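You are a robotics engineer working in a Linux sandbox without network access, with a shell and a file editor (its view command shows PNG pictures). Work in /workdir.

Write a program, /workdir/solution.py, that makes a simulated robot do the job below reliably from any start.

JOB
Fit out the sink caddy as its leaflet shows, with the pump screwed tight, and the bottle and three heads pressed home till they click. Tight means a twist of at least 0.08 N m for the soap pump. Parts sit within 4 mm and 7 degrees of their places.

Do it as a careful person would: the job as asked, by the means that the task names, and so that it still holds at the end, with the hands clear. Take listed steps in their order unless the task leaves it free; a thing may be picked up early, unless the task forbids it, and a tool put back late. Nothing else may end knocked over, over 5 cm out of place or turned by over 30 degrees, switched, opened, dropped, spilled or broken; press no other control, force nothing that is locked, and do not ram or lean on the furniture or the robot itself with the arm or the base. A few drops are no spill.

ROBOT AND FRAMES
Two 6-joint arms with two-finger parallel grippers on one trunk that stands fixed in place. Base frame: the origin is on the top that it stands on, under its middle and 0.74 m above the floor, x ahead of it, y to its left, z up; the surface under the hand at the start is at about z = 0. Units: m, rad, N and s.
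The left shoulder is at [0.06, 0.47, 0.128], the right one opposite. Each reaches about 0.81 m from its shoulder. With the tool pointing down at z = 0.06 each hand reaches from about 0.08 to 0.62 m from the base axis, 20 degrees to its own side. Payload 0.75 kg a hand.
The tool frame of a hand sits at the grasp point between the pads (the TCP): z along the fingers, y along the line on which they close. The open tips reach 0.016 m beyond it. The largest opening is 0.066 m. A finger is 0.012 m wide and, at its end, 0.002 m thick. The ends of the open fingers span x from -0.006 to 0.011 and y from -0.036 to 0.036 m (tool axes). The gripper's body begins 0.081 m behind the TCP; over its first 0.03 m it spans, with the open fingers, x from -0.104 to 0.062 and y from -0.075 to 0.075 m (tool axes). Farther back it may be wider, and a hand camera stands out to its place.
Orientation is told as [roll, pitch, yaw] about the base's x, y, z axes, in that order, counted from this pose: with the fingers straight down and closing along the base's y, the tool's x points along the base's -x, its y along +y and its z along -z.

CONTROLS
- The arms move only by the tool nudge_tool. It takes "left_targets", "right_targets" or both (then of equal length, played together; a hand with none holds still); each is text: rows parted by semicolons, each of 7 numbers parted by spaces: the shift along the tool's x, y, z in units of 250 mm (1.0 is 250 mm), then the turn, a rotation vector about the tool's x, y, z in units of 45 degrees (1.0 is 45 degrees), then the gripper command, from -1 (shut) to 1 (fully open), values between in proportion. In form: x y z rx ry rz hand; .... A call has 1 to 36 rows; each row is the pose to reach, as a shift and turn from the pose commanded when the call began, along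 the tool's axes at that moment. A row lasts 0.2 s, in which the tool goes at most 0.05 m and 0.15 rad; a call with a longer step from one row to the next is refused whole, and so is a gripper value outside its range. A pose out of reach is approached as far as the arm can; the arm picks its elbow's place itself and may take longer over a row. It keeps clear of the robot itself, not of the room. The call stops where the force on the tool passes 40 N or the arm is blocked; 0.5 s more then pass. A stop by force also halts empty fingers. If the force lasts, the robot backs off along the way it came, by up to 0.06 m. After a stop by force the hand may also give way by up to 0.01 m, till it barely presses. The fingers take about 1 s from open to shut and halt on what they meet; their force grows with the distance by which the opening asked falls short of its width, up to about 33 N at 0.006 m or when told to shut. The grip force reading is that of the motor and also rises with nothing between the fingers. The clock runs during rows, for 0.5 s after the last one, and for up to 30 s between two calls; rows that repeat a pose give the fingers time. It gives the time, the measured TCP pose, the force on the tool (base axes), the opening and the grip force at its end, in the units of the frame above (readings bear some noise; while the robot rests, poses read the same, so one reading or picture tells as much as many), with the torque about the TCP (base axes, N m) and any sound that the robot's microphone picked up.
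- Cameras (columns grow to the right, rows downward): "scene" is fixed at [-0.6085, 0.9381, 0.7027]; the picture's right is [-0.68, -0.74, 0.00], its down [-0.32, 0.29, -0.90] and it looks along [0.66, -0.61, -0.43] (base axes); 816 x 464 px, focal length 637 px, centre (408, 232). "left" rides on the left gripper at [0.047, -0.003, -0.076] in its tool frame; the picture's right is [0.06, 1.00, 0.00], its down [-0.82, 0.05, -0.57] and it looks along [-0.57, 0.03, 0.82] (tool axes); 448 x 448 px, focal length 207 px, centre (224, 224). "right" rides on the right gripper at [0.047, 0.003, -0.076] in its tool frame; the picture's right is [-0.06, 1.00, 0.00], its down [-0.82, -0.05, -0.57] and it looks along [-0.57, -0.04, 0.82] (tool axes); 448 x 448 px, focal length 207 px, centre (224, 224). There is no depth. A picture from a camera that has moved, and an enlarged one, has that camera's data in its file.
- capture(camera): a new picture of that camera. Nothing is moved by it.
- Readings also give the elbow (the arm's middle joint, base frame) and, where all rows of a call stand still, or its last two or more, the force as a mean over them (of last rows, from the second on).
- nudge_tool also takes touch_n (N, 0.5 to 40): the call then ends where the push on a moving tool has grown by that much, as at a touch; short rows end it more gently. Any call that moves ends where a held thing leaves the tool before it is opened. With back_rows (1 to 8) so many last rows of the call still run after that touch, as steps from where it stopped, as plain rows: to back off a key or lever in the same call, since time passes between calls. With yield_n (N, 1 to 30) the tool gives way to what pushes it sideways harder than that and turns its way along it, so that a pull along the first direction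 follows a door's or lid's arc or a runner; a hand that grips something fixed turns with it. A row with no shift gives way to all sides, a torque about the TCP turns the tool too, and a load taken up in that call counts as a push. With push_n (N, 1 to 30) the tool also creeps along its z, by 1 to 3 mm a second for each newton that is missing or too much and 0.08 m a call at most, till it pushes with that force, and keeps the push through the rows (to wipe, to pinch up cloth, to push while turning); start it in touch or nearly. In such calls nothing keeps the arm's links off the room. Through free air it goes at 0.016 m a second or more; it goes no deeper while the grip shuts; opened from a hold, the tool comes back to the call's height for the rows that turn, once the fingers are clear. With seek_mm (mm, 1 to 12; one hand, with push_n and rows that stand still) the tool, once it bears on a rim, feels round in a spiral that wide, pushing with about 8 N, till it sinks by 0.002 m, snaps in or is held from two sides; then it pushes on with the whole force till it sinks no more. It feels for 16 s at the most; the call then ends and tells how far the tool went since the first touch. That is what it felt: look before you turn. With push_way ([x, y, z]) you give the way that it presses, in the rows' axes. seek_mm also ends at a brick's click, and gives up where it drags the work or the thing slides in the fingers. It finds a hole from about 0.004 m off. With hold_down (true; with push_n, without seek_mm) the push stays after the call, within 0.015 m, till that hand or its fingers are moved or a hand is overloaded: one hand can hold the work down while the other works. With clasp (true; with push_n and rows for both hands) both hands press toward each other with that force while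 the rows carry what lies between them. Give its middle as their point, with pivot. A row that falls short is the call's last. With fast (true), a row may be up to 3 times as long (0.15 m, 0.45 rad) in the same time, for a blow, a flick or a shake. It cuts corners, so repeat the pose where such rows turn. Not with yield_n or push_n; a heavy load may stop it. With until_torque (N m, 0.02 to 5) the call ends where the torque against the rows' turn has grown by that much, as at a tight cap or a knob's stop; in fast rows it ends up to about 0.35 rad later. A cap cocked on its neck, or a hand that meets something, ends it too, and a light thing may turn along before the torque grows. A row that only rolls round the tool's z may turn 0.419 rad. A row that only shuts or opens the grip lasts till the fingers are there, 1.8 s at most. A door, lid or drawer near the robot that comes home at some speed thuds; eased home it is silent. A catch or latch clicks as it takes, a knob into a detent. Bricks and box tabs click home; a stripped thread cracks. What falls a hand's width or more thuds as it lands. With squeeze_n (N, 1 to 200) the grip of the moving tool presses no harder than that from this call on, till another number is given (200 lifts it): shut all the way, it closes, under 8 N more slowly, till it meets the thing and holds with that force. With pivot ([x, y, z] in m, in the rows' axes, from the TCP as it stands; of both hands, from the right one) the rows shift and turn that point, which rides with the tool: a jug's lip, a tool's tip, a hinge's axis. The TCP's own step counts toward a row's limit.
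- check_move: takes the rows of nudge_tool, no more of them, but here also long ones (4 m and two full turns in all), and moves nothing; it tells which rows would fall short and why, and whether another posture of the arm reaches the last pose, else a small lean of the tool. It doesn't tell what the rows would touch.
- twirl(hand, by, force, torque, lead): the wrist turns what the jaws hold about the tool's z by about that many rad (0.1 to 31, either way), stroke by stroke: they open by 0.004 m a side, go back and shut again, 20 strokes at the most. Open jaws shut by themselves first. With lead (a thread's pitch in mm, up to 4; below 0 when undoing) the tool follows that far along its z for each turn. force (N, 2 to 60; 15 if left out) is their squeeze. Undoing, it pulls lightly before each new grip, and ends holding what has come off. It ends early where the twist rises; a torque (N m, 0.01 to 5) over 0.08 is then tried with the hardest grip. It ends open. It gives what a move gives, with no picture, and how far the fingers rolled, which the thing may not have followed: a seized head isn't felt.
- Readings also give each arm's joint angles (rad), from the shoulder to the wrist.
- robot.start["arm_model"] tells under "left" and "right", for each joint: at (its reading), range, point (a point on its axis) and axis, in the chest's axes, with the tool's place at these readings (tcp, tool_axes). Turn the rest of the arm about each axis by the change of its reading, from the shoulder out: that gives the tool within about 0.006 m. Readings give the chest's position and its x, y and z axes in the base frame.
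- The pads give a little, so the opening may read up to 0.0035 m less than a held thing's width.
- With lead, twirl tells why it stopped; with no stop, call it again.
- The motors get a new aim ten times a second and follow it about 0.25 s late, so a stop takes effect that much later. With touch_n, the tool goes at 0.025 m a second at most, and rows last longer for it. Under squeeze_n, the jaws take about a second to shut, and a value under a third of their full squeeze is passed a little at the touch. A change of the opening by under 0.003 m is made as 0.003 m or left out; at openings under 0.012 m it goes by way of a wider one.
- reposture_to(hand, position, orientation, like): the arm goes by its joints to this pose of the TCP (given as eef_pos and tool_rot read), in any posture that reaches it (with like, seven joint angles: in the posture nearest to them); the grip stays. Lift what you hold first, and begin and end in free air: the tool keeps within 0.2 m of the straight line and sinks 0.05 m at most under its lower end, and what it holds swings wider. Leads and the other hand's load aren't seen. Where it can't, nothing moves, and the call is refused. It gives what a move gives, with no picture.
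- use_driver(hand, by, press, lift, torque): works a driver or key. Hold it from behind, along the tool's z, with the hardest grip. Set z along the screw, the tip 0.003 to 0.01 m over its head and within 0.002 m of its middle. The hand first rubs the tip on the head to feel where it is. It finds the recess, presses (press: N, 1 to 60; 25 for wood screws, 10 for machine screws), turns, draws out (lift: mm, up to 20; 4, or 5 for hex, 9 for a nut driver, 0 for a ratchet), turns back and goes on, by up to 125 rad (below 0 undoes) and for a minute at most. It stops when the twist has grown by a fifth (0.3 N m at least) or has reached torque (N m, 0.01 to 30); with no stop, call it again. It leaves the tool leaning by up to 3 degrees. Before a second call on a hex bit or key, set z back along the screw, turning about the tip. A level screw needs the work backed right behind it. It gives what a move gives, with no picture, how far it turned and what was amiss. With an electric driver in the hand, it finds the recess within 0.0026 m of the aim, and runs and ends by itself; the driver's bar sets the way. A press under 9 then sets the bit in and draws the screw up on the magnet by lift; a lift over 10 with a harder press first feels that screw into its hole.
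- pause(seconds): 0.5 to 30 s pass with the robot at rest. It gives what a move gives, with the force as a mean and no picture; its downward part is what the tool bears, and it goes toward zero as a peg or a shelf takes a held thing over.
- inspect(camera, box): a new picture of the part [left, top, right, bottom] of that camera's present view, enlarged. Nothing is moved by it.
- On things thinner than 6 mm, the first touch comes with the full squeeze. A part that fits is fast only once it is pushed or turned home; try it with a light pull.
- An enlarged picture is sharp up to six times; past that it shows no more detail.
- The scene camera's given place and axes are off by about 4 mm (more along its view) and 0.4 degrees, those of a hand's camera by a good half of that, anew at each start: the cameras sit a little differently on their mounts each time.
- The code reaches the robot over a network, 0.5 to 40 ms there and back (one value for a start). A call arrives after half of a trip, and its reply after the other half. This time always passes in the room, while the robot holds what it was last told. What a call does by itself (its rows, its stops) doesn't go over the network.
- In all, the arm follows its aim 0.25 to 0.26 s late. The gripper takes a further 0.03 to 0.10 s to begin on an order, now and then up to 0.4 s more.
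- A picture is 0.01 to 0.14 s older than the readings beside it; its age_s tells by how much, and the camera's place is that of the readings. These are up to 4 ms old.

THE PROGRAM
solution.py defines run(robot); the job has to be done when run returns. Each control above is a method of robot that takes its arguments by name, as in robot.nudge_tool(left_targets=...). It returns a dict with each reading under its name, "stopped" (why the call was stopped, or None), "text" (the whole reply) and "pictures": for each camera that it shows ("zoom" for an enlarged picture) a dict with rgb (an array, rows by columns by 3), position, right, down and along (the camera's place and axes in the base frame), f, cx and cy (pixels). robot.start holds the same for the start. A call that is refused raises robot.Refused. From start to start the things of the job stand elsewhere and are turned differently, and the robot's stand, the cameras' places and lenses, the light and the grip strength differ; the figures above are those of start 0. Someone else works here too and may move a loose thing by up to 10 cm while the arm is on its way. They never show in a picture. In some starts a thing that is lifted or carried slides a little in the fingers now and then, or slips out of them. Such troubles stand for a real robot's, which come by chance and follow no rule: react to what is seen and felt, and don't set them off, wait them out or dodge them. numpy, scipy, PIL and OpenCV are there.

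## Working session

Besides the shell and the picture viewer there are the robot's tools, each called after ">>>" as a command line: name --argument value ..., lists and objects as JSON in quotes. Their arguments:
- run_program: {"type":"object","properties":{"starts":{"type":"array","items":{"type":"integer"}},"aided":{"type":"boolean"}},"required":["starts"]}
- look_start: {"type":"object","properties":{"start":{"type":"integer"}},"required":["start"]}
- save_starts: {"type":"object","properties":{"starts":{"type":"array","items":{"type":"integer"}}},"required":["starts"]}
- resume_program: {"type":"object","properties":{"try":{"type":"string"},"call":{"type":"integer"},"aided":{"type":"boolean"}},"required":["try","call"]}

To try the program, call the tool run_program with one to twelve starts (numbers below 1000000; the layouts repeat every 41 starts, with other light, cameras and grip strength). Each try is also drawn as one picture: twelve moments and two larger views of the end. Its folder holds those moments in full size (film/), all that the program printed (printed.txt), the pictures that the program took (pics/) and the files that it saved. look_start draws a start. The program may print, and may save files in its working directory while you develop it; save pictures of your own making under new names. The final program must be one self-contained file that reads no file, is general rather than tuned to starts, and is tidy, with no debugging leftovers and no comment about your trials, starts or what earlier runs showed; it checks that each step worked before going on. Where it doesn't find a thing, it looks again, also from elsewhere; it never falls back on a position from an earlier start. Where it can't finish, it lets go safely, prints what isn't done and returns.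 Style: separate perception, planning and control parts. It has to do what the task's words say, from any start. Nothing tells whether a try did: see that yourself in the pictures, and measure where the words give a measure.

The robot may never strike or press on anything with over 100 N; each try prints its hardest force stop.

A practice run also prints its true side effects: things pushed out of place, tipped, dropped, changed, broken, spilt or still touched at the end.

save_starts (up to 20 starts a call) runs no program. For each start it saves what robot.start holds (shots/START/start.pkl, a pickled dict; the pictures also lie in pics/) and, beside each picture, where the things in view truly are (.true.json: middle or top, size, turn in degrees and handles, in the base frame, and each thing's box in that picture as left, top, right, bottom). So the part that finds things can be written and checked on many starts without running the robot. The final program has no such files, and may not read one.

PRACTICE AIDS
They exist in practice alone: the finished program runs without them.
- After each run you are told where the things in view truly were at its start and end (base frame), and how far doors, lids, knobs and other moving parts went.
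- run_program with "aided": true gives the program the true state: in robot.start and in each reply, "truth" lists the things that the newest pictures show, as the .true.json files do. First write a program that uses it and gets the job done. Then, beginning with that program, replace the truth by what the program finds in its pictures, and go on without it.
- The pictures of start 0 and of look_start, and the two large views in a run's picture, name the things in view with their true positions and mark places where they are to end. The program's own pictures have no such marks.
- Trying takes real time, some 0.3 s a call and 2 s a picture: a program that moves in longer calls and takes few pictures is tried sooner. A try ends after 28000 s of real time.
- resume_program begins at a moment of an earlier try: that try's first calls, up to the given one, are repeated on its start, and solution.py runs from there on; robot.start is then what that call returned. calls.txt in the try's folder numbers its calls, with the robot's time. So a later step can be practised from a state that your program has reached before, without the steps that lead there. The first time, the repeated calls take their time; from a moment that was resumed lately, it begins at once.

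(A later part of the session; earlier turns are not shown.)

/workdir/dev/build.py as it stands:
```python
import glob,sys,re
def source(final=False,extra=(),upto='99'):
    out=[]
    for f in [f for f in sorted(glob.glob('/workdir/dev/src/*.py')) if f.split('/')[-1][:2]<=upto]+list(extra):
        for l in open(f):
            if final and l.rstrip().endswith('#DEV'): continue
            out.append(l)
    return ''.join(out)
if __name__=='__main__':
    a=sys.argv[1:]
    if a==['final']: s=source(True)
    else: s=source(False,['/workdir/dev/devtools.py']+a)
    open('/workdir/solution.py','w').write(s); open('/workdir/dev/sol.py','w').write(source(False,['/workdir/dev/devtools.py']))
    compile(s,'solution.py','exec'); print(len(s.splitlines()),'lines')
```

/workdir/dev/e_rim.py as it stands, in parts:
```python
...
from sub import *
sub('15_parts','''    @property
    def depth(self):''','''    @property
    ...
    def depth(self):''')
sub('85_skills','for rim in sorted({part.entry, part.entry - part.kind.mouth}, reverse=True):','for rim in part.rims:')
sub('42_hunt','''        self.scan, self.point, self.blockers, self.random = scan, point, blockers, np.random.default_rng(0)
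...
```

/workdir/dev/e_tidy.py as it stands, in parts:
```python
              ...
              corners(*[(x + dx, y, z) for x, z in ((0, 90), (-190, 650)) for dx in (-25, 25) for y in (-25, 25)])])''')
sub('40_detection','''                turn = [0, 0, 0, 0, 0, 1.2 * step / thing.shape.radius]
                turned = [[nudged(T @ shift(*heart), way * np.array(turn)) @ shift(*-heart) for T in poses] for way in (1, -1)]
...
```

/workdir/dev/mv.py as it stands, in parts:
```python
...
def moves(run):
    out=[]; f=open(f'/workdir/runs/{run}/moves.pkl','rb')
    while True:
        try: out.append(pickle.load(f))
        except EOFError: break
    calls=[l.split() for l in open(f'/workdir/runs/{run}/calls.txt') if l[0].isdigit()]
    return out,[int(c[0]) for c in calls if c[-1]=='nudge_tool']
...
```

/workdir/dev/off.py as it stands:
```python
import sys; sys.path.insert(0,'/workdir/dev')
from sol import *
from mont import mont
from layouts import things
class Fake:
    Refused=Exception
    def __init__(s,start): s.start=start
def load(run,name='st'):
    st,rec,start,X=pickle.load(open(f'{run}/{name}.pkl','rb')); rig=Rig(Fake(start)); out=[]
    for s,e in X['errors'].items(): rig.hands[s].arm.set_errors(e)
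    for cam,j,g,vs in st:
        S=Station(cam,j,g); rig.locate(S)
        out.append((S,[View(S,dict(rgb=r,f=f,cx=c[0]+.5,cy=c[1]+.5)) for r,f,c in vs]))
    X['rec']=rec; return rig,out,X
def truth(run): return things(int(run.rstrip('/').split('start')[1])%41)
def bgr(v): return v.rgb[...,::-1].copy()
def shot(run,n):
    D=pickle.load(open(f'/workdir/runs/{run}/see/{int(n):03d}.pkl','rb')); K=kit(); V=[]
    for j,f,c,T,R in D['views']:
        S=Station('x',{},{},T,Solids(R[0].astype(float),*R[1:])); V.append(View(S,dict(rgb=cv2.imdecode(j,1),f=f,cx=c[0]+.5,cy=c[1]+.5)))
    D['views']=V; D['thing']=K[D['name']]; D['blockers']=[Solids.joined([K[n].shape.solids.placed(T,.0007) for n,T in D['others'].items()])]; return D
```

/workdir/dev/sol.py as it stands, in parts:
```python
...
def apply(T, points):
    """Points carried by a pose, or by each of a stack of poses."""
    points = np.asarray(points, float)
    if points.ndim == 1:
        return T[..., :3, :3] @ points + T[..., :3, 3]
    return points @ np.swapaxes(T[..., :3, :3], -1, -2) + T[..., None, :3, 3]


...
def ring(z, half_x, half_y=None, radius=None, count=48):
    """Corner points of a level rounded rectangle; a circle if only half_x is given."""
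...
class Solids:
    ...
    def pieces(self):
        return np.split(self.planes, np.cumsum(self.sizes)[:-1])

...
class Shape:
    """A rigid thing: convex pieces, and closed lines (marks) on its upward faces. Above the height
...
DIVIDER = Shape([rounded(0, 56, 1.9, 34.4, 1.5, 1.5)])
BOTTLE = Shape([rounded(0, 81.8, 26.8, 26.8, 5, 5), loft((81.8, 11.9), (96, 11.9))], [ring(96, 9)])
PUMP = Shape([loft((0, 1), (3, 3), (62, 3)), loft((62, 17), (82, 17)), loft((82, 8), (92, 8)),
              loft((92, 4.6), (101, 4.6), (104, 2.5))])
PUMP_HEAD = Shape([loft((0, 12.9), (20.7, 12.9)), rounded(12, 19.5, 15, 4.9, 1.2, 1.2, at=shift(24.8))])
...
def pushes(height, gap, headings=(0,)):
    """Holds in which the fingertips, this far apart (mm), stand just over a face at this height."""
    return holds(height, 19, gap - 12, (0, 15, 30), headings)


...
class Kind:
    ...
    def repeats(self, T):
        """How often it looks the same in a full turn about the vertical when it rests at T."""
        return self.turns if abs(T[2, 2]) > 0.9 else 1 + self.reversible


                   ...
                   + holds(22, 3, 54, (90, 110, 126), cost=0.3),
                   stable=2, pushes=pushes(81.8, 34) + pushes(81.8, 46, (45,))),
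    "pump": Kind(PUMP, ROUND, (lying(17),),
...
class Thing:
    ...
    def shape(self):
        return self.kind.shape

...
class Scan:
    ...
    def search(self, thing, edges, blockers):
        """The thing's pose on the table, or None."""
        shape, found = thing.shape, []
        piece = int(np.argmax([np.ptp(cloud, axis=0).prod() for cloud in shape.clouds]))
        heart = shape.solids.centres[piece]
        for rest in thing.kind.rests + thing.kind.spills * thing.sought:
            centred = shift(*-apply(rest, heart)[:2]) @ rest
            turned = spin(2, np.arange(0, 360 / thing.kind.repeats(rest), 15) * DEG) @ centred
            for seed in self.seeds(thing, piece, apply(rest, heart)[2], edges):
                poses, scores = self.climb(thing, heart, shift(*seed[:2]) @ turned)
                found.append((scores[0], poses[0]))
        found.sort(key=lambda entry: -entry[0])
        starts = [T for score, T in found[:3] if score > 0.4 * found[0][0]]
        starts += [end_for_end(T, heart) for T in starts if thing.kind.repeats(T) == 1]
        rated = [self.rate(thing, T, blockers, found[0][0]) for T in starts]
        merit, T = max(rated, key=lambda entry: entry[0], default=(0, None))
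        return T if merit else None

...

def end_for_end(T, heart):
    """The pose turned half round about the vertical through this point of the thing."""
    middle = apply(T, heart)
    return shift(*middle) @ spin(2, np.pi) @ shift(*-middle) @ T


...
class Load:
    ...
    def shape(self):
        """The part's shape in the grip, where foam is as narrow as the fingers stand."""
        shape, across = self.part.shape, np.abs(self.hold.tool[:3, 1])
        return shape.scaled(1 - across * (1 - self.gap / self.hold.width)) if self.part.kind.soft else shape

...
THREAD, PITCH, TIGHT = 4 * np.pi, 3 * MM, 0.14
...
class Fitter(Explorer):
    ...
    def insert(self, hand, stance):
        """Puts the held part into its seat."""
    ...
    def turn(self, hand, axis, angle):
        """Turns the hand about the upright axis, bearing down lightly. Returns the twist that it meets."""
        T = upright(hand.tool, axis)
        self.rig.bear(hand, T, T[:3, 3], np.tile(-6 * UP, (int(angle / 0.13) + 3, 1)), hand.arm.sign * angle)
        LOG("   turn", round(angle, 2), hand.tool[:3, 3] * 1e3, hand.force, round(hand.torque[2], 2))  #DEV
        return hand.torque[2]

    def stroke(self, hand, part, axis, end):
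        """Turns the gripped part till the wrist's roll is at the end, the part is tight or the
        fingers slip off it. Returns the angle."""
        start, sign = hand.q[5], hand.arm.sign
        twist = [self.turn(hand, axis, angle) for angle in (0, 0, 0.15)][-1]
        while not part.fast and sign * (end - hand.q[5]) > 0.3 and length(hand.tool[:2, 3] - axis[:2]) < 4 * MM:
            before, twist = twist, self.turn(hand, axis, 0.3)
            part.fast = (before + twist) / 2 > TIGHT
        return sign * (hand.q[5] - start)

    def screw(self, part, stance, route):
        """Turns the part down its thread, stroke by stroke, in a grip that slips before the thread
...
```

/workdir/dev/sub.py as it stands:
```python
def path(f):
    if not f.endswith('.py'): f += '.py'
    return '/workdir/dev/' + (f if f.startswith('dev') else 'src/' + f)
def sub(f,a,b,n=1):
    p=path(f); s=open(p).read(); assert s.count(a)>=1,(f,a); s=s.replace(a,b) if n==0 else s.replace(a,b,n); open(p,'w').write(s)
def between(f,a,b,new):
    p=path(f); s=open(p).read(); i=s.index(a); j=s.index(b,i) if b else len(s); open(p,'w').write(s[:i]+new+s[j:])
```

```bash
cd /workdir && python3 - <<'E'
import sys; sys.path.insert(0,'dev')
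from sub import *
sub('40_detection','starts += [end_for_end(T, heart) for T in starts if thing.kind.repeats(T) == 1]','starts += [end_for_end(T, pivot) for T in starts for pivot in (shape.centre, heart) if thing.kind.repeats(T) == 1]')
sub('40_detection','''def end_for_end(T, heart):
    """The pose turned half round about the vertical through this point of the thing."""
    middle = apply(T, heart)
''','''def end_for_end(T, pivot):
    """The pose turned half round about the vertical through this point of the thing."""
    middle = apply(T, pivot)
''')
sub('40_detection','''        starts += [end_for_end(T, pivot) for T in starts for pivot in (shape.centre, heart) if thing.kind.repeats(T) == 1]
''','''        starts += [end_for_end(T, pivot) for T in starts if thing.kind.repeats(T) == 1
                   for pivot in (shape.centre, heart)]
''')
E
python3 dev/build.py; R=$(ls runs/*/st1.pkl | sed 's,/st1.pkl,,') && time python3 dev/t81.py $R > /tmp/new.txt; grep -c . /tmp/new.txt; grep "WRONG\| -;\| -$" /tmp/new.txt; cat > /tmp/mg.py <<'E'
import re,collections
D=collections.defaultdict(list)
for l in open('/tmp/new.txt'):
    r,rest=l.strip().split(' ',1)
    for e in rest.split('; '):
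        m=re.match(r'([a-z ]+) (-?\d\.\d+)( \((.*)\))?',e)
        if m: D[m[1]].append((float(m[2]),m[4],r))
for n,L in D.items(): print(n,len(L),sorted(L)[:4])
print(sorted(round(e[0]+float(e[1]),2) for e in D['bottle'])[:15])
E
python3 /tmp/mg.py
```

```text
3207 lines
87
056_start6 bottle 0.52 (0.22); cup head 0.96; pump WRONG only; pump head only; block 1.24; leaflet 1.39
063_start27 bottle 0.44 (0.34); cup head 0.63; pump -; pump head only; block 0.67; leaflet 1.11
067_start27 bottle 0.39 (0.38); cup head 0.62; pump -; pump head only; block 0.74; leaflet 1.11
069_start47 bottle 0.55 (0.27); cup head 1.01; pump WRONG only; pump head only; block 1.14; leaflet 1.43
069_start73 bottle 0.37 (0.35); cup head 0.50; pump only; pump head -; block 1.09; leaflet 1.38
070_start47 bottle 0.56 (0.36); cup head 1.00; pump WRONG only; pump head only; block 1.13; leaflet 1.33
076_start228 bottle 0.21 (0.44); cup head 0.99; pump only; pump head -; block 0.67; leaflet 1.36
bottle 86 [(0.21, '0.44', '076_start228'), (0.24, '0.34', '063_start38'), (0.25, '0.29', '063_start35'), (0.25, '0.31', '067_start35')]
block 87 [(0.39, None, '038_start23'), (0.39, None, '061_start23'), (0.64, None, '070_start44'), (0.64, None, '076_start226')]
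cup head 55 [(0.49, None, '056_start5'), (0.5, None, '038_start2'), (0.5, None, '069_start73'), (0.51, None, '060_start13')]
leaflet 75 [(0.84, None, '072_start222'), (0.88, None, '069_start45'), (0.95, None, '056_start4'), (0.99, None, '070_start73')]
pump 5 [(1.32, None, '060_start9'), (1.33, None, '038_start3'), (1.49, None, '070_start44'), (1.5, None, '069_start44')]
pump head 3 [(1.02, None, '070_start42'), (1.22, None, '063_start40'), (1.24, None, '060_start8')]
[0.54, 0.54, 0.56, 0.56, 0.57, 0.57, 0.57, 0.58, 0.59, 0.59, 0.59, 0.6, 0.6, 0.6, 0.6]
real	5m52.970s
user	11m15.605s
sys	0m1.457s
```

```bash
cd /workdir && python3 - <<'E'
import sys; sys.path.insert(0,'dev')
from sub import *
sub('10_shapes','''[ring(96, 9)])
''','''[ring(96, 9)])
NECK = Shape(BOTTLE.pieces[1:], BOTTLE.marks)
''')
sub('15_parts','''stable=2, pushes=pushes(81.8, 34) + pushes(81.8, 46, (45,))),''','''stable=2, pushes=pushes(81.8, 34) + pushes(81.8, 46, (45,)), telltale=NECK),''')
E
python3 dev/build.py; grep -n -B12 -A3 "fell short" runs/076_start223/log.txt | cut -c1-260 | head -40; grep -n -B6 -A3 "fell short" runs/070_start43/log.txt | cut -c1-260 | head -20
```

```text
3208 lines
255-   turn 0.3 [337.95  25.37 115.9 ] [ 1.2 -1.1  6.1] 0.01
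256-   turn 0 [338.04  26.15 113.98] [ 0.79 -0.9   9.35] -0.03
257-   turn 0 [338.03  26.15 113.88] [ 0.52 -0.5  10.27] -0.05
258-   turn 0.15 [338.17  26.13 113.89] [1.  0.1 2.9] 0.02
259-   turn 0.3 [338.45  26.16 113.78] [0.4 0.4 2.9] 0.03
260-   turn 0.3 [338.47  26.01 113.5 ] [ 0.3 -0.1  2.2] 0.03
261-   turn 0.3 [338.67  25.82 113.41] [-0.1  0.3  4.2] 0.01
262-   turn 0.3 [338.85  25.64 113.21] [ 0.7 -2.2  6. ] 0.05
263-   turn 0.3 [339.06  25.42 113.02] [ 1.7 -1.6  5.7] 0.09
264-   turn 0.3 [339.05  25.1  112.83] [ 1.5 -1.3  8.2] 0.19
265-   turn 0.3 [337.43  25.42 112.12] [-1.7  1.4  8.3] 0.39
266-   call 463 nudge_tool None {'left hand out of reach, approached as far as the arm can': "row 1 (row 1: the arm can't take that pose from this posture; short by 0.0 m and 0.052 rad)"}
267:TROUBLE 463 the arm fell short of a pose 
268-   confirm caddy 0.89 5.71 0.73
269-   confirm leaflet 0.97 2.47 0.84
270-   confirm block 0.87 3.23 0.92
253-   turn 0.3 [389.52 -48.   111.45] [1.3 2.7 5. ] 0.04
254-   turn 0.3 [389.63 -47.7  111.35] [1.4 2.  2.6] 0.02
255-   turn 0.3 [390.11 -47.5  111.31] [1.8 2.3 5.4] 0.09
256-   turn 0.3 [390.4  -47.31 111.13] [2.  2.9 5.4] 0.18
257-   turn 0.3 [390.44 -47.43 109.75] [3.7 4.  5.9] 0.39
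258-   call 427 nudge_tool None {'right hand out of reach, approached as far as the arm can': "row 1 (row 1: the arm can't take that pose from this posture; short by 0.0 m and 0.052 rad)"}
259:TROUBLE 427 the arm fell short of a pose
260-   confirm caddy 0.85 5.23 0.7
261-   confirm leaflet 0.9 4.29 0.88
262-   confirm block 0.87 2.72 0.94
```

```bash
cd /workdir && sed -n 461,465p runs/076_start223/calls.txt | cut -c1-300; python3 - <<'E'
import pickle,numpy as np
np.set_printoptions(suppress=True,precision=3,linewidth=200)
for run in ('076_start223','070_start43'):
    L=[]
    with open(f'/workdir/runs/{run}/moves.pkl','rb') as f:
        while True:
            try: L.append(pickle.load(f))
            except EOFError: break
    import itertools
    # the last of a series of 0.3 rad rolls
    idx=[i for i in range(3,len(L)-1) if all(abs(abs(L[j][1][5]-L[j-1][1][5])-0.3)<0.06 and np.abs(L[j][1][:5]-L[j-1][1][:5]).max()<0.05 for j in (i-1,i))]
    i=idx[-1]
    for m in L[i-2:i+4]: print(m[0],m[1],m[2],m[1][5]-m[2][5])
    print()
E
grep -n "roll_span" -A14 dev/src/55_regrasp.py | head -40; grep -n "LIMITS\|limits" dev/src/20_kinematics.py | head
```

```text
461 673.7 s nudge_tool
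462 675.2 s nudge_tool
463 677.0 s nudge_tool
464 677.9 s nudge_tool
465 678.6 s nudge_tool
left [ 1.005  0.615  1.032 -0.002  1.513  1.183] [ 1.006  0.623  1.029 -0.004  1.513  1.195] -0.012139210482442708
left [ 1.005  0.615  1.032 -0.002  1.512  0.895] [ 1.005  0.623  1.03  -0.002  1.511  0.914] -0.019714315685805284
left [ 1.005  0.615  1.033 -0.002  1.511  0.615] [ 1.007  0.622  1.034 -0.     1.513  0.667] -0.05204235560900061
left [ 1.009  0.622  1.034 -0.001  1.51   0.668] [ 1.008  0.623  1.033 -0.001  1.515  0.667] 0.0013128372411754796
right [-0.002 -0.362  1.598 -0.004  1.852  0.002] [-0.002 -0.358  1.607  0.     1.851 -0.002] 0.004348745416019777
right [-0.004 -0.308  1.405 -0.007  1.988 -0.02 ] [-0.003 -0.308  1.419 -0.003  1.988 -0.016] -0.0032760380931941453

right [ 0.897  0.652  0.973  0.021  1.472 -1.209] [ 0.899  0.66   0.971  0.022  1.472 -1.226] 0.017381678339568385
right [ 0.897  0.652  0.973  0.02   1.471 -0.928] [ 0.9    0.66   0.972  0.019  1.47  -0.956] 0.027567961703988342
right [ 0.897  0.652  0.974  0.02   1.471 -0.658] [ 0.899  0.659  0.979  0.02   1.463 -0.709] 0.05128786412890873
left [-0.002 -0.362  1.598  0.002  1.852  0.002] [-0.003 -0.353  1.6    0.005  1.856  0.001] 0.001758199534251965
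right [ 0.899  0.659  0.978  0.02   1.463 -0.71 ] [ 0.899  0.659  0.978  0.02   1.464 -0.71 ] -6.000279996865032e-06
left [-0.006 -0.302  1.397 -0.002  1.995 -0.019] [-0.015 -0.3    1.414  0.006  1.988 -0.02 ] 0.0010768778262151314

163:    def roll_span(self, side, q):
164-        """Between which rolls of the wrist, on either side of the present one, the hand is free."""
165-        rolls = np.linspace(-2.8, 2.8, 57)
166-        free = self.spaces[side].with_gap(OPEN).allows(np.c_[np.tile(q[:5], (len(rolls), 1)), rolls], 2 * MM)
167-        blocked = rolls[~free]
168-        low, high = blocked[blocked < q[5]].max(initial=-2.9) + 0.1, blocked[blocked >= q[5]].min(initial=2.9) - 0.1
169-        if high - low < 0.5:
170-            raise Trouble(f"there is no room to turn the {self.part.name}")
171-        return low, high
172-
173-    def in_place(self, purpose, holds):
174-        """The best stance, with one of these holds, at the part that stands in its parent, or None."""
175-        options = [(side, hold) for side in SIDES for hold in holds]
176-        stances = Stances(self.spaces, options, [self.part.pose], self.kind.symmetries, 0.0, 0.8)
177-        costs = stances.cost[0] + self.penalty(purpose, options)
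18:        self.limits = np.delete(model["range"], 2, axis=0).T
91:        room = np.minimum(q - self.limits[0], self.limits[1] - q).min(-1)
```

```bash
cd /workdir && python3 - <<'E'
import sys; sys.path.insert(0,'dev')
from sub import *
sub('85_skills','''        fingers slip off it. Returns the angle."""''','''        fingers slip off it, then takes the twist off. Returns the angle."""''')
sub('85_skills','''            part.fast = (before + twist) / 2 > TIGHT
''','''            part.fast = (before + twist) / 2 > TIGHT
        if twist > TIGHT:
            self.turn(hand, axis, 0)
''')
E
python3 dev/build.py final && python3 dev/lint.py; cp -r dev/src dev/src_ctx14
```

```text
3040 lines
long: []
attrs never read set()
```

>>> run_program --starts '[229,231,232,233,234,235,236,237,238,239]'

```text
start 229: the program ran to its end; ended at 1545 s after 1048 calls; force stops 0; side effects: none; picture: runs/077_start229/film.png
truly, at the start (base frame, m): sink caddy middle [0.418, -0.086, 0.021], turned 98.0 degrees; caddy divider middle [0.42, 0.238, 0.032], turned -86.0 degrees; caddy divider middle [0.423, 0.193, 0.032], turned -86.0 degrees; washing-up pad middle [0.279, 0.074, 0.013], turned 105.0 degrees; washing-up pad middle [0.184, 0.173, 0.013], turned 35.0 degrees; washing-up pad middle [0.383, 0.355, 0.013], turned -21.0 degrees; dish brush handle middle [0.443, -0.358, 0.054], turned -59.0 degrees; cup brush handle middle [0.489, -0.435, 0.064], turned -60.0 degrees; dish soap bottle middle [0.125, -0.219, 0.027], turned -47.0 degrees; soap pump middle [0.523, 0.316, 0.017], turned -45.0 degrees; pump head middle [0.272, -0.07, 0.011], turned 22.0 degrees; dish brush head middle [0.246, -0.434, 0.022], turned -73.0 degrees; cup brush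 head middle [0.278, -0.233, 0.02], turned -42.0 degrees; packing block middle [0.423, 0.193, 0.034], turned -86.0 degrees; caddy leaflet middle [0.609, -0.074, 0.133], turned -91.0 degrees
truly, at the end (base frame, m): sink caddy middle [0.418, -0.086, 0.021], turned 97.0 degrees; caddy divider middle [0.419, -0.091, 0.038], turned 97.0 degrees; caddy divider middle [0.423, -0.126, 0.038], turned 97.0 degrees; washing-up pad middle [0.425, -0.141, 0.053], turned 98.0 degrees; washing-up pad middle [0.421, -0.108, 0.053], turned -81.0 degrees; washing-up pad middle [0.414, -0.073, 0.053], turned 101.0 degrees; dish brush handle middle [0.411, -0.024, 0.064], turned -19.0 degrees; cup brush handle middle [0.403, 0.032, 0.074], turned 8.0 degrees; dish soap bottle middle [0.433, -0.199, 0.058], turned -83.0 degrees; soap pump middle [0.433, -0.199, 0.083], turned 124.0 degrees; pump head middle [0.431, -0.186, 0.133], turned 98.0 degrees; dish brush head middle [0.411, -0.025, 0.127], turned 126.0 degrees; cup brush head middle [0.403, 0.031, 0.155], turned -112.0 degrees; packing block middle [0.423, 0.196, 0.034], turned -85.0 degrees
All parts are fitted.

start 231: the program ran to its end; ended at 1618 s after 1119 calls; force stops 0; side effects: none; picture: runs/077_start231/film.png
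truly, at the start (base frame, m): sink caddy middle [0.139, 0.266, 0.021], turned -16.0 degrees; caddy divider middle [0.39, 0.325, 0.032], turned -92.0 degrees; caddy divider middle [0.389, 0.28, 0.032], turned -92.0 degrees; washing-up pad middle [0.193, 0.08, 0.013], turned -149.0 degrees; washing-up pad middle [0.302, 0.114, 0.013], turned -9.0 degrees; washing-up pad middle [0.134, -0.113, 0.013], turned -34.0 degrees; dish brush handle middle [0.384, -0.318, 0.054], turned -92.0 degrees; cup brush handle middle [0.245, -0.378, 0.064], turned -67.0 degrees; dish soap bottle middle [0.195, -0.239, 0.027], turned 64.0 degrees; soap pump middle [0.4, -0.067, 0.017], turned -50.0 degrees; pump head middle [0.286, -0.26, 0.011], turned 167.0 degrees; dish brush head middle [0.301, -0.002, 0.022], turned -67.0 degrees; cup brush head middle [0.063, -0.25, 0.02], turned 57.0 degrees; packing block middle [0.389, 0.28, 0.034], turned -92.0 degrees; caddy leaflet middle [0.569, -0.041, 0.133], turned -90.0 degrees
truly, at the end (base frame, m): sink caddy middle [0.139, 0.266, 0.021], turned -16.0 degrees; caddy divider middle [0.135, 0.267, 0.038], turned 164.0 degrees; caddy divider middle [0.101, 0.276, 0.038], turned -16.0 degrees; washing-up pad middle [0.084, 0.282, 0.053], turned -17.0 degrees; washing-up pad middle [0.118, 0.272, 0.053], turned 163.0 degrees; washing-up pad middle [0.152, 0.262, 0.053], turned 166.0 degrees; dish brush handle middle [0.198, 0.248, 0.064], turned 174.0 degrees; cup brush handle middle [0.252, 0.233, 0.074], turned 121.0 degrees; dish soap bottle middle [0.03, 0.298, 0.058], turned -17.0 degrees; soap pump middle [0.03, 0.298, 0.083], turned -53.0 degrees; pump head middle [0.043, 0.294, 0.134], turned -15.0 degrees; dish brush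 head middle [0.198, 0.248, 0.127], turned -65.0 degrees; cup brush head middle [0.251, 0.233, 0.155], turned -94.0 degrees; packing block middle [0.388, 0.28, 0.034], turned -91.0 degrees
Trying again: the cup head is not where it was expected.
All parts are fitted.

start 232: the program ran to its end; ended at 866 s after 631 calls; force stops 1, the hardest at 41 N; side effects: none; picture: runs/077_start232/film.png
truly, at the start (base frame, m): sink caddy middle [0.259, -0.225, 0.021], turned 0.0 degrees; caddy divider middle [0.398, 0.214, 0.032], turned -114.0 degrees; caddy divider middle [0.38, 0.173, 0.032], turned -114.0 degrees; washing-up pad middle [0.355, 0.335, 0.013], turned 28.0 degrees; washing-up pad middle [0.251, 0.347, 0.013], turned -19.0 degrees; washing-up pad middle [0.538, 0.185, 0.013], turned 70.0 degrees; dish brush handle middle [0.329, -0.314, 0.054], turned -79.0 degrees; cup brush handle middle [0.533, -0.375, 0.064], turned -67.0 degrees; dish soap bottle middle [0.173, 0.062, 0.027], turned 107.0 degrees; pump head middle [0.462, -0.153, 0.011], turned 97.0 degrees; dish brush head middle [0.261, -0.016, 0.022], turned 163.0 degrees; cup brush head middle [0.37, -0.558, 0.02], turned -78.0 degrees; packing block middle [0.38, 0.173, 0.034], turned -114.0 degrees
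truly, at the end (base frame, m): sink caddy middle [0.259, -0.225, 0.021], turned 0.0 degrees; caddy divider middle [0.399, 0.213, 0.032], turned -114.0 degrees; caddy divider middle [0.17, -0.045, 0.002], turned 89.0 degrees; washing-up pad middle [0.355, 0.335, 0.013], turned 28.0 degrees; washing-up pad middle [0.251, 0.347, 0.013], turned -19.0 degrees; washing-up pad middle [0.538, 0.185, 0.013], turned 70.0 degrees; dish brush handle middle [0.329, -0.314, 0.054], turned -79.0 degrees; cup brush handle middle [0.533, -0.375, 0.064], turned -67.0 degrees; dish soap bottle middle [0.173, 0.062, 0.027], turned 107.0 degrees; soap pump middle [0.4, 0.088, 0.017], turned 59.0 degrees; pump head middle [0.462, -0.153, 0.011], turned 97.0 degrees; dish brush head middle [0.261, -0.016, 0.022], turned 163.0 degrees; cup brush head middle [0.37, -0.558, 0.02], turned -78.0 degrees; packing block middle [0.38, 0.172, 0.034], turned -114.0 degrees
Trying again: the first divider does not go in.
Trying again: a pose is out of the arm's reach.
Trying again: the first divider does not go in.
Trying again: the first divider does not go in.
Trying again: the first divider does not go in.
Trying again: the first divider does not go in.
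Trying again: stopped in row 14 (right hand): the force on the tool passed its limit at 41 N (the readings are from after the stop); the commanded pose is now the measured one.
Trying again: the first divider does not go in.
Trying again: the first divider does not go in.
Trying again: the first divider does not go in.
Giving up: the first divider could not be fitted.
Not done: first divider, second divider, bottle, pump, pump head, dish handle, cup handle, dish head, cup head, blue pad, yellow pad, red pad.

start 233: the program ran to its end; ended at 1534 s after 1056 calls; force stops 1, the hardest at 43 N; side effects: none; picture: runs/077_start233/film.png
truly, at the start (base frame, m): sink caddy middle [0.386, -0.056, 0.021], turned -110.0 degrees; caddy divider middle [0.42, 0.241, 0.032], turned -92.0 degrees; caddy divider middle [0.419, 0.196, 0.032], turned -92.0 degrees; washing-up pad middle [0.148, 0.243, 0.013], turned -2.0 degrees; washing-up pad middle [0.476, 0.367, 0.013], turned 145.0 degrees; dish brush handle middle [0.369, -0.389, 0.054], turned -113.0 degrees; cup brush handle middle [0.458, -0.409, 0.064], turned -66.0 degrees; dish soap bottle middle [0.128, -0.108, 0.027], turned -55.0 degrees; soap pump middle [0.138, 0.095, 0.017], turned 47.0 degrees; pump head middle [0.236, -0.19, 0.011], turned 85.0 degrees; dish brush head middle [0.44, -0.313, 0.022], turned -141.0 degrees; cup brush head middle [0.229, -0.307, 0.02], turned -119.0 degrees; packing block middle [0.419, 0.196, 0.034], turned -92.0 degrees; caddy leaflet middle [0.608, -0.03, 0.133], turned -92.0 degrees
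truly, at the end (base frame, m): sink caddy middle [0.384, -0.056, 0.021], turned -109.0 degrees; caddy divider middle [0.385, -0.051, 0.038], turned -109.0 degrees; caddy divider middle [0.397, -0.018, 0.038], turned -109.0 degrees; washing-up pad middle [0.403, -0.001, 0.053], turned 70.0 degrees; washing-up pad middle [0.391, -0.036, 0.053], turned 69.0 degrees; washing-up pad middle [0.381, -0.069, 0.053], turned -110.0 degrees; dish brush handle middle [0.364, -0.115, 0.064], turned -28.0 degrees; cup brush handle middle [0.344, -0.167, 0.074], turned 15.0 degrees; dish soap bottle middle [0.421, 0.051, 0.058], turned -110.0 degrees; soap pump middle [0.421, 0.051, 0.083], turned -174.0 degrees; pump head middle [0.416, 0.039, 0.133], turned -111.0 degrees; dish brush head middle [0.364, -0.115, 0.127], turned 100.0 degrees; cup brush head middle [0.344, -0.167, 0.155], turned -53.0 degrees; packing block middle [0.419, 0.197, 0.034], turned -92.0 degrees
All parts are fitted.

start 234: the program ran to its end; ended at 1672 s after 1168 calls; force stops 0; side effects: none; picture: runs/077_start234/film.png
truly, at the start (base frame, m): sink caddy middle [0.299, -0.067, 0.021], turned -92.0 degrees; caddy divider middle [0.36, 0.295, 0.032], turned -90.0 degrees; caddy divider middle [0.36, 0.25, 0.032], turned -90.0 degrees; washing-up pad middle [0.41, 0.114, 0.013], turned -65.0 degrees; washing-up pad middle [0.192, 0.107, 0.013], turned -43.0 degrees; washing-up pad middle [0.386, 0.395, 0.013], turned -44.0 degrees; dish brush handle middle [0.394, -0.25, 0.054], turned -89.0 degrees; cup brush handle middle [0.275, -0.417, 0.064], turned -92.0 degrees; dish soap bottle middle [0.405, 0.015, 0.027], turned -106.0 degrees; soap pump middle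 [0.103, 0.256, 0.017], turned -78.0 degrees; pump head middle [0.068, 0.058, 0.011], turned 94.0 degrees; dish brush head middle [0.141, -0.024, 0.022], turned -162.0 degrees; cup brush head middle [0.112, -0.147, 0.02], turned 170.0 degrees; packing block middle [0.36, 0.25, 0.034], turned -90.0 degrees; caddy leaflet middle [0.564, -0.096, 0.133], turned -89.0 degrees
truly, at the end (base frame, m): sink caddy middle [0.298, -0.065, 0.021], turned -91.0 degrees; caddy divider middle [0.297, -0.061, 0.038], turned -91.0 degrees; caddy divider middle [0.299, -0.026, 0.038], turned -91.0 degrees; washing-up pad middle [0.299, -0.01, 0.053], turned 89.0 degrees; washing-up pad middle [0.298, -0.044, 0.053], turned 89.0 degrees; washing-up pad middle [0.296, -0.079, 0.053], turned -88.0 degrees; dish brush handle middle [0.296, -0.127, 0.064], turned -113.0 degrees; cup brush handle middle [0.295, -0.183, 0.074], turned 41.0 degrees; dish soap bottle middle [0.301, 0.048, 0.058], turned 178.0 degrees; soap pump middle [0.301, 0.048, 0.083], turned 116.0 degrees; pump head middle [0.3, 0.034, 0.133], turned -91.0 degrees; dish brush head middle [0.296, -0.127, 0.127], turned -167.0 degrees; cup brush head middle [0.294, -0.184, 0.155], turned -47.0 degrees; packing block middle [0.36, 0.25, 0.034], turned -90.0 degrees
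Trying again: stopped in row 7 (right hand): the held thing left the tool; the commanded pose is now the measured one.
Trying again: the blue pad does not sit right yet.
All parts are fitted.

start 235: the program ran to its end; ended at 1462 s after 1007 calls; force stops 0; side effects: none; picture: runs/077_start235/film.png
truly, at the start (base frame, m): sink caddy middle [0.345, -0.055, 0.021], turned -80.0 degrees; caddy divider middle [0.41, 0.345, 0.032], turned -90.0 degrees; caddy divider middle [0.41, 0.3, 0.032], turned -90.0 degrees; washing-up pad middle [0.618, 0.263, 0.013], turned 79.0 degrees; washing-up pad middle [0.227, 0.28, 0.013], turned 23.0 degrees; washing-up pad middle [0.138, -0.057, 0.013], turned 81.0 degrees; dish brush handle middle [0.406, -0.253, 0.054], turned -89.0 degrees; cup brush handle middle [0.398, -0.311, 0.064], turned -93.0 degrees; dish soap bottle middle [0.104, 0.154, 0.027], turned 6.0 degrees; soap pump middle [0.341, 0.492, 0.017], turned -48.0 degrees; pump head middle [0.192, -0.187, 0.011], turned -143.0 degrees; dish brush head middle [0.272, -0.306, 0.022], turned -22.0 degrees; cup brush head middle [0.475, -0.326, 0.02], turned 67.0 degrees; packing block middle [0.41, 0.3, 0.034], turned -90.0 degrees; caddy leaflet middle [0.576, -0.026, 0.133], turned -96.0 degrees
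truly, at the end (base frame, m): sink caddy middle [0.344, -0.054, 0.021], turned -80.0 degrees; caddy divider middle [0.343, -0.05, 0.038], turned 100.0 degrees; caddy divider middle [0.336, -0.015, 0.038], turned -80.0 degrees; washing-up pad middle [0.334, 0.0, 0.053], turned 100.0 degrees; washing-up pad middle [0.338, -0.034, 0.053], turned 100.0 degrees; washing-up pad middle [0.346, -0.067, 0.053], turned 101.0 degrees; dish brush handle middle [0.355, -0.115, 0.064], turned -119.0 degrees; cup brush handle middle [0.365, -0.17, 0.074], turned -142.0 degrees; dish soap bottle middle [0.324, 0.058, 0.058], turned -170.0 degrees; soap pump middle [0.324, 0.058, 0.083], turned -173.0 degrees; pump head middle [0.326, 0.044, 0.133], turned -81.0 degrees; dish brush head middle [0.355, -0.115, 0.127], turned 14.0 degrees; cup brush head middle [0.365, -0.17, 0.155], turned -109.0 degrees; packing block middle [0.41, 0.3, 0.034], turned -90.0 degrees
Trying again: the blue pad does not sit right yet.
All parts are fitted.

start 236: the program ran to its end; ended at 1616 s after 1059 calls; force stops 0; side effects: none; picture: runs/077_start236/film.png
truly, at the start (base frame, m): sink caddy middle [0.325, -0.107, 0.021], turned -95.0 degrees; caddy divider middle [0.382, 0.242, 0.032], turned -90.0 degrees; caddy divider middle [0.382, 0.197, 0.032], turned -90.0 degrees; washing-up pad middle [0.072, 0.152, 0.013], turned -74.0 degrees; washing-up pad middle [0.295, 0.335, 0.013], turned -88.0 degrees; washing-up pad middle [0.197, 0.23, 0.013], turned -145.0 degrees; dish brush handle middle [0.426, -0.329, 0.054], turned -62.0 degrees; cup brush handle middle [0.361, -0.39, 0.064], turned -61.0 degrees; dish soap bottle middle [0.176, 0.046, 0.027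], turned 77.0 degrees; soap pump middle [0.3, 0.109, 0.017], turned -35.0 degrees; pump head middle [0.222, -0.217, 0.011], turned 14.0 degrees; dish brush head middle [0.188, -0.069, 0.022], turned 76.0 degrees; cup brush head middle [0.53, -0.393, 0.02], turned -9.0 degrees; packing block middle [0.382, 0.197, 0.034], turned -90.0 degrees; caddy leaflet middle [0.561, -0.084, 0.133], turned -89.0 degrees
truly, at the end (base frame, m): sink caddy middle [0.324, -0.107, 0.021], turned -95.0 degrees; caddy divider middle [0.324, -0.103, 0.038], turned -95.0 degrees; caddy divider middle [0.327, -0.067, 0.038], turned -95.0 degrees; washing-up pad middle [0.329, -0.053, 0.053], turned 85.0 degrees; washing-up pad middle [0.325, -0.086, 0.053], turned -95.0 degrees; washing-up pad middle [0.323, -0.121, 0.053], turned -95.0 degrees; dish brush handle middle [0.319, -0.169, 0.064], turned -57.0 degrees; cup brush handle middle [0.314, -0.224, 0.074], turned -21.0 degrees; dish soap bottle middle [0.334, 0.005, 0.058], turned 174.0 degrees; soap pump middle [0.334, 0.005, 0.083], turned 174.0 degrees; pump head middle [0.333, -0.008, 0.133], turned -96.0 degrees; dish brush head middle [0.319, -0.169, 0.127], turned -164.0 degrees; cup brush head middle [0.314, -0.224, 0.156], turned -35.0 degrees; packing block middle [0.382, 0.198, 0.034], turned -90.0 degrees
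All parts are fitted.

start 237: the program ran to its end; ended at 1648 s after 1104 calls; force stops 0; side effects: none; picture: runs/077_start237/film.png
truly, at the start (base frame, m): sink caddy middle [0.279, -0.095, 0.021], turned -97.0 degrees; caddy divider middle [0.43, 0.281, 0.032], turned -85.0 degrees; caddy divider middle [0.434, 0.236, 0.032], turned -85.0 degrees; washing-up pad middle [0.03, 0.205, 0.013], turned 129.0 degrees; washing-up pad middle [0.255, 0.403, 0.013], turned -5.0 degrees; washing-up pad middle [0.416, 0.085, 0.043], turned 65.0 degrees; dish brush handle middle [0.381, -0.202, 0.054], turned -93.0 degrees; cup brush handle middle [0.499, -0.292, 0.064], turned -74.0 degrees; dish soap bottle middle [0.314, 0.12, 0.027], turned -11.0 degrees; soap pump middle [0.413, -0.015, 0.017], turned -65.0 degrees; pump head middle [0.456, -0.117, 0.011], turned 158.0 degrees; dish brush head middle [0.328, -0.405, 0.022], turned 39.0 degrees; cup brush head middle [0.178, -0.314, 0.02], turned -29.0 degrees; packing block middle [0.434, 0.236, 0.034], turned -85.0 degrees; caddy leaflet middle [0.613, 0.004, 0.133], turned -88.0 degrees
truly, at the end (base frame, m): sink caddy middle [0.279, -0.095, 0.021], turned -97.0 degrees; caddy divider middle [0.279, -0.09, 0.038], turned -97.0 degrees; caddy divider middle [0.284, -0.055, 0.038], turned -97.0 degrees; washing-up pad middle [0.285, -0.04, 0.053], turned 84.0 degrees; washing-up pad middle [0.28, -0.075, 0.053], turned -97.0 degrees; washing-up pad middle [0.276, -0.107, 0.053], turned -97.0 degrees; dish brush handle middle [0.272, -0.157, 0.064], turned -116.0 degrees; cup brush handle middle [0.266, -0.213, 0.074], turned -127.0 degrees; dish soap bottle middle [0.292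, 0.017, 0.058], turned 82.0 degrees; soap pump middle [0.292, 0.017, 0.083], turned -58.0 degrees; pump head middle [0.29, 0.004, 0.133], turned -96.0 degrees; dish brush head middle [0.272, -0.157, 0.127], turned 153.0 degrees; cup brush head middle [0.266, -0.213, 0.155], turned 113.0 degrees; packing block middle [0.434, 0.236, 0.034], turned -85.0 degrees
Trying again: stopped in row 18 (left hand): the held thing left the tool; the commanded pose is now the measured one.
Trying again: the blue pad does not sit right yet.
All parts are fitted.

start 238: the program ran to its end; ended at 1601 s after 1107 calls; force stops 0; side effects: none; picture: runs/077_start238/film.png
truly, at the start (base frame, m): sink caddy middle [0.341, -0.079, 0.021], turned -98.0 degrees; caddy divider middle [0.298, 0.216, 0.032], turned -83.0 degrees; caddy divider middle [0.303, 0.172, 0.032], turned -83.0 degrees; washing-up pad middle [0.338, 0.304, 0.013], turned 5.0 degrees; washing-up pad middle [0.082, 0.3, 0.013], turned -18.0 degrees; washing-up pad middle [0.177, 0.104, 0.013], turned 114.0 degrees; dish brush handle middle [0.386, -0.268, 0.054], turned -81.0 degrees; cup brush handle middle [0.406, -0.428, 0.064], turned -114.0 degrees; dish soap bottle middle [0.152, -0.09, 0.027], turned -16.0 degrees; soap pump middle [0.233, 0.341, 0.017], turned 73.0 degrees; pump head middle [0.201, -0.275, 0.011], turned 20.0 degrees; dish brush head middle [0.22, -0.216, 0.022], turned 2.0 degrees; cup brush head middle [0.28, -0.372, 0.02], turned 148.0 degrees; packing block middle [0.303, 0.172, 0.034], turned -83.0 degrees; caddy leaflet middle [0.543, -0.17, 0.133], turned -89.0 degrees
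truly, at the end (base frame, m): sink caddy middle [0.34, -0.078, 0.021], turned -98.0 degrees; caddy divider middle [0.34, -0.074, 0.038], turned 82.0 degrees; caddy divider middle [0.345, -0.039, 0.038], turned -98.0 degrees; washing-up pad middle [0.349, -0.022, 0.053], turned 83.0 degrees; washing-up pad middle [0.342, -0.057, 0.053], turned -99.0 degrees; washing-up pad middle [0.338, -0.091, 0.053], turned 81.0 degrees; dish brush handle middle [0.332, -0.14, 0.064], turned 165.0 degrees; cup brush handle middle [0.323, -0.195, 0.074], turned -135.0 degrees; dish soap bottle middle [0.356, 0.034, 0.058], turned 171.0 degrees; soap pump middle [0.356, 0.034, 0.083], turned 96.0 degrees; pump head middle [0.354, 0.021, 0.133], turned -98.0 degrees; dish brush head middle [0.332, -0.139, 0.127], turned 158.0 degrees; cup brush head middle [0.324, -0.196, 0.156], turned -160.0 degrees; packing block middle [0.301, 0.173, 0.034], turned -86.0 degrees; caddy leaflet middle [0.543, -0.17, 0.133], turned -89.0 degrees
Trying again: the bottle is not where it was expected.
All parts are fitted.

start 239: the program ran to its end; ended at 1589 s after 1042 calls; force stops 0; side effects: none; picture: runs/077_start239/film.png
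truly, at the start (base frame, m): sink caddy middle [0.301, -0.044, 0.021], turned -82.0 degrees; caddy divider middle [0.41, 0.295, 0.032], turned -90.0 degrees; caddy divider middle [0.41, 0.25, 0.032], turned -90.0 degrees; washing-up pad middle [0.113, 0.245, 0.013], turned 90.0 degrees; washing-up pad middle [0.547, 0.269, 0.013], turned 151.0 degrees; washing-up pad middle [0.298, 0.258, 0.013], turned -166.0 degrees; dish brush handle middle [0.449, -0.18, 0.054], turned -99.0 degrees; cup brush handle middle [0.32, -0.313, 0.064], turned -77.0 degrees; dish soap bottle middle [0.166, 0.118, 0.027], turned 170.0 degrees; soap pump middle [0.439, 0.04, 0.017], turned -23.0 degrees; dish brush head middle [0.456, -0.241, 0.022], turned -78.0 degrees; cup brush head middle [0.418, -0.348, 0.02], turned -127.0 degrees; packing block middle [0.41, 0.25, 0.034], turned -90.0 degrees; caddy leaflet middle [0.607, -0.045, 0.133], turned -91.0 degrees
truly, at the end (base frame, m): sink caddy middle [0.3, -0.042, 0.021], turned -82.0 degrees; caddy divider middle [0.3, -0.037, 0.038], turned -82.0 degrees; caddy divider middle [0.295, -0.003, 0.038], turned -82.0 degrees; washing-up pad middle [0.292, 0.015, 0.053], turned -82.0 degrees; washing-up pad middle [0.298, -0.022, 0.053], turned -82.0 degrees; washing-up pad middle [0.302, -0.056, 0.053], turned -80.0 degrees; dish brush handle middle [0.309, -0.103, 0.064], turned 151.0 degrees; cup brush handle middle [0.318, -0.158, 0.074], turned -133.0 degrees; dish soap bottle middle [0.284, 0.07, 0.058], turned -172.0 degrees; soap pump middle [0.284, 0.07, 0.083], turned 177.0 degrees; pump head middle [0.286, 0.057, 0.133], turned -81.0 degrees; dish brush head middle [0.309, -0.103, 0.127], turned 65.0 degrees;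 cup brush head middle [0.318, -0.158, 0.155], turned -111.0 degrees; packing block middle [0.409, 0.251, 0.034], turned -90.0 degrees
All parts are fitted.
```

```bash
cd /workdir; ls runs/077_start232 runs/077_start232/film; ls runs/077_start232/pics | wc -l; ls runs/077_start232/pics | tr '\n' ' ' | sed 's/[0-9a-z_]*\.json //g' | cut -c1-3000
```

```text
runs/077_start232:
calls.txt
film
film.png
pics
printed.txt
solution.py

runs/077_start232/film:
00_0s.png
01_26s.png
02_74s.png
03_102s.png
04_135s.png
05_207s.png
06_267s.png
07_379s.png
08_470s.png
09_582s.png
10_800s.png
11_866s.png
564
000_left.png 000_right.png 000_scene.png 009_left.png 010_zoom.png 011_zoom.png 014_left.png 015_zoom.png 016_zoom.png 018_left.png 019_zoom.png 020_zoom.png 024_left.png 025_zoom.png 026_zoom.png 028_left.png 029_zoom.png 030_zoom.png 033_left.png 034_zoom.png 035_zoom.png 040_right.png 041_zoom.png 042_zoom.png 044_right.png 045_zoom.png 046_zoom.png 049_right.png 050_zoom.png 051_zoom.png 055_right.png 056_zoom.png 057_zoom.png 059_right.png 060_zoom.png 061_zoom.png 063_right.png 064_zoom.png 065_zoom.png 071_left.png 073_left.png 077_zoom.png 079_zoom.png 082_zoom.png 084_zoom.png 087_zoom.png 089_zoom.png 092_zoom.png 094_zoom.png 097_zoom.png 102_right.png 105_right.png 107_zoom.png 111_zoom.png 113_zoom.png 115_zoom.png 118_zoom.png 120_zoom.png 122_zoom.png 126_zoom.png 128_zoom.png 134_left.png 135_zoom.png 136_zoom.png 138_left.png 139_zoom.png 140_zoom.png 142_left.png 143_zoom.png 144_zoom.png 146_left.png 147_zoom.png 148_zoom.png 152_left.png 153_zoom.png 154_zoom.png 156_left.png 157_zoom.png 158_zoom.png 162_right.png 163_zoom.png 164_zoom.png 166_right.png 167_zoom.png 168_zoom.png 170_right.png 171_zoom.png 172_zoom.png 174_right.png 175_zoom.png 176_zoom.png 180_right.png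 181_zoom.png 182_zoom.png 184_right.png 185_zoom.png 186_zoom.png 190_left.png 191_zoom.png 193_left.png 194_zoom.png 197_right.png 198_zoom.png 201_right.png 202_zoom.png 206_zoom.png 207_zoom.png 210_zoom.png 219_zoom.png 222_zoom.png 224_zoom.png 225_zoom.png 226_zoom.png 227_zoom.png 272_zoom.png 274_zoom.png 275_zoom.png 276_zoom.png 277_zoom.png 288_left.png 289_zoom.png 290_zoom.png 292_left.png 293_zoom.png 294_zoom.png 298_left.png 299_zoom.png 300_zoom.png 302_left.png 303_zoom.png 304_zoom.png 306_left.png 307_zoom.png 308_zoom.png 311_left.png 312_zoom.png 313_zoom.png 316_right.png 317_zoom.png 318_zoom.png 321_right.png 322_zoom.png 323_zoom.png 326_right.png 327_zoom.png 328_zoom.png 330_right.png 331_zoom.png 332_zoom.png 334_right.png 335_zoom.png 336_zoom.png 339_right.png 340_zoom.png 341_zoom.png 345_zoom.png 348_zoom.png 350_zoom.png 364_zoom.png 367_zoom.png 369_zoom.png 370_zoom.png 371_zoom.png 372_zoom.png 381_zoom.png 384_zoom.png 385_zoom.png 386_zoom.png 387_zoom.png 403_zoom.png 405_zoom.png 406_zoom.png 407_zoom.png 408_zoom.png 426_zoom.png 428_zoom.png 429_zoom.png 430_zoom.png 431_zoom.png 445_zoom.png 448_zoom.png 449_zoom.png 450_zoom.png 451_zoom.png 474_left.png 475_zoom.png 476_zoom.png 478_left.png 479_zoom.png 480_zoom.png 482_left.png 483_zoom.png 484_zoom.png 488_left.png 489_zoom.png 490_zoom.png 492_left.png 493_zoom.png 494_zoom.png 497_left.png 498_zoom.png 499_zoom.png 503_right.png 504_zoom.png 505_zoom.png 507_right.png 508_zoom.png 509_zoom.png 511_right.png 512_zoom.png 513_zoom.png 517_right.png 518_zoom.png 519_zoom.png 521_right.png 522_zoom.png 523_zoom.png 526_right.png 527_zoom.png 528_zoom.png 531_left.png 532_zoom.png 533_zoom.png 535_left.png 536_zoom.png 537_zoom.png 539_left.png 540_zoom.png 541_zo
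```

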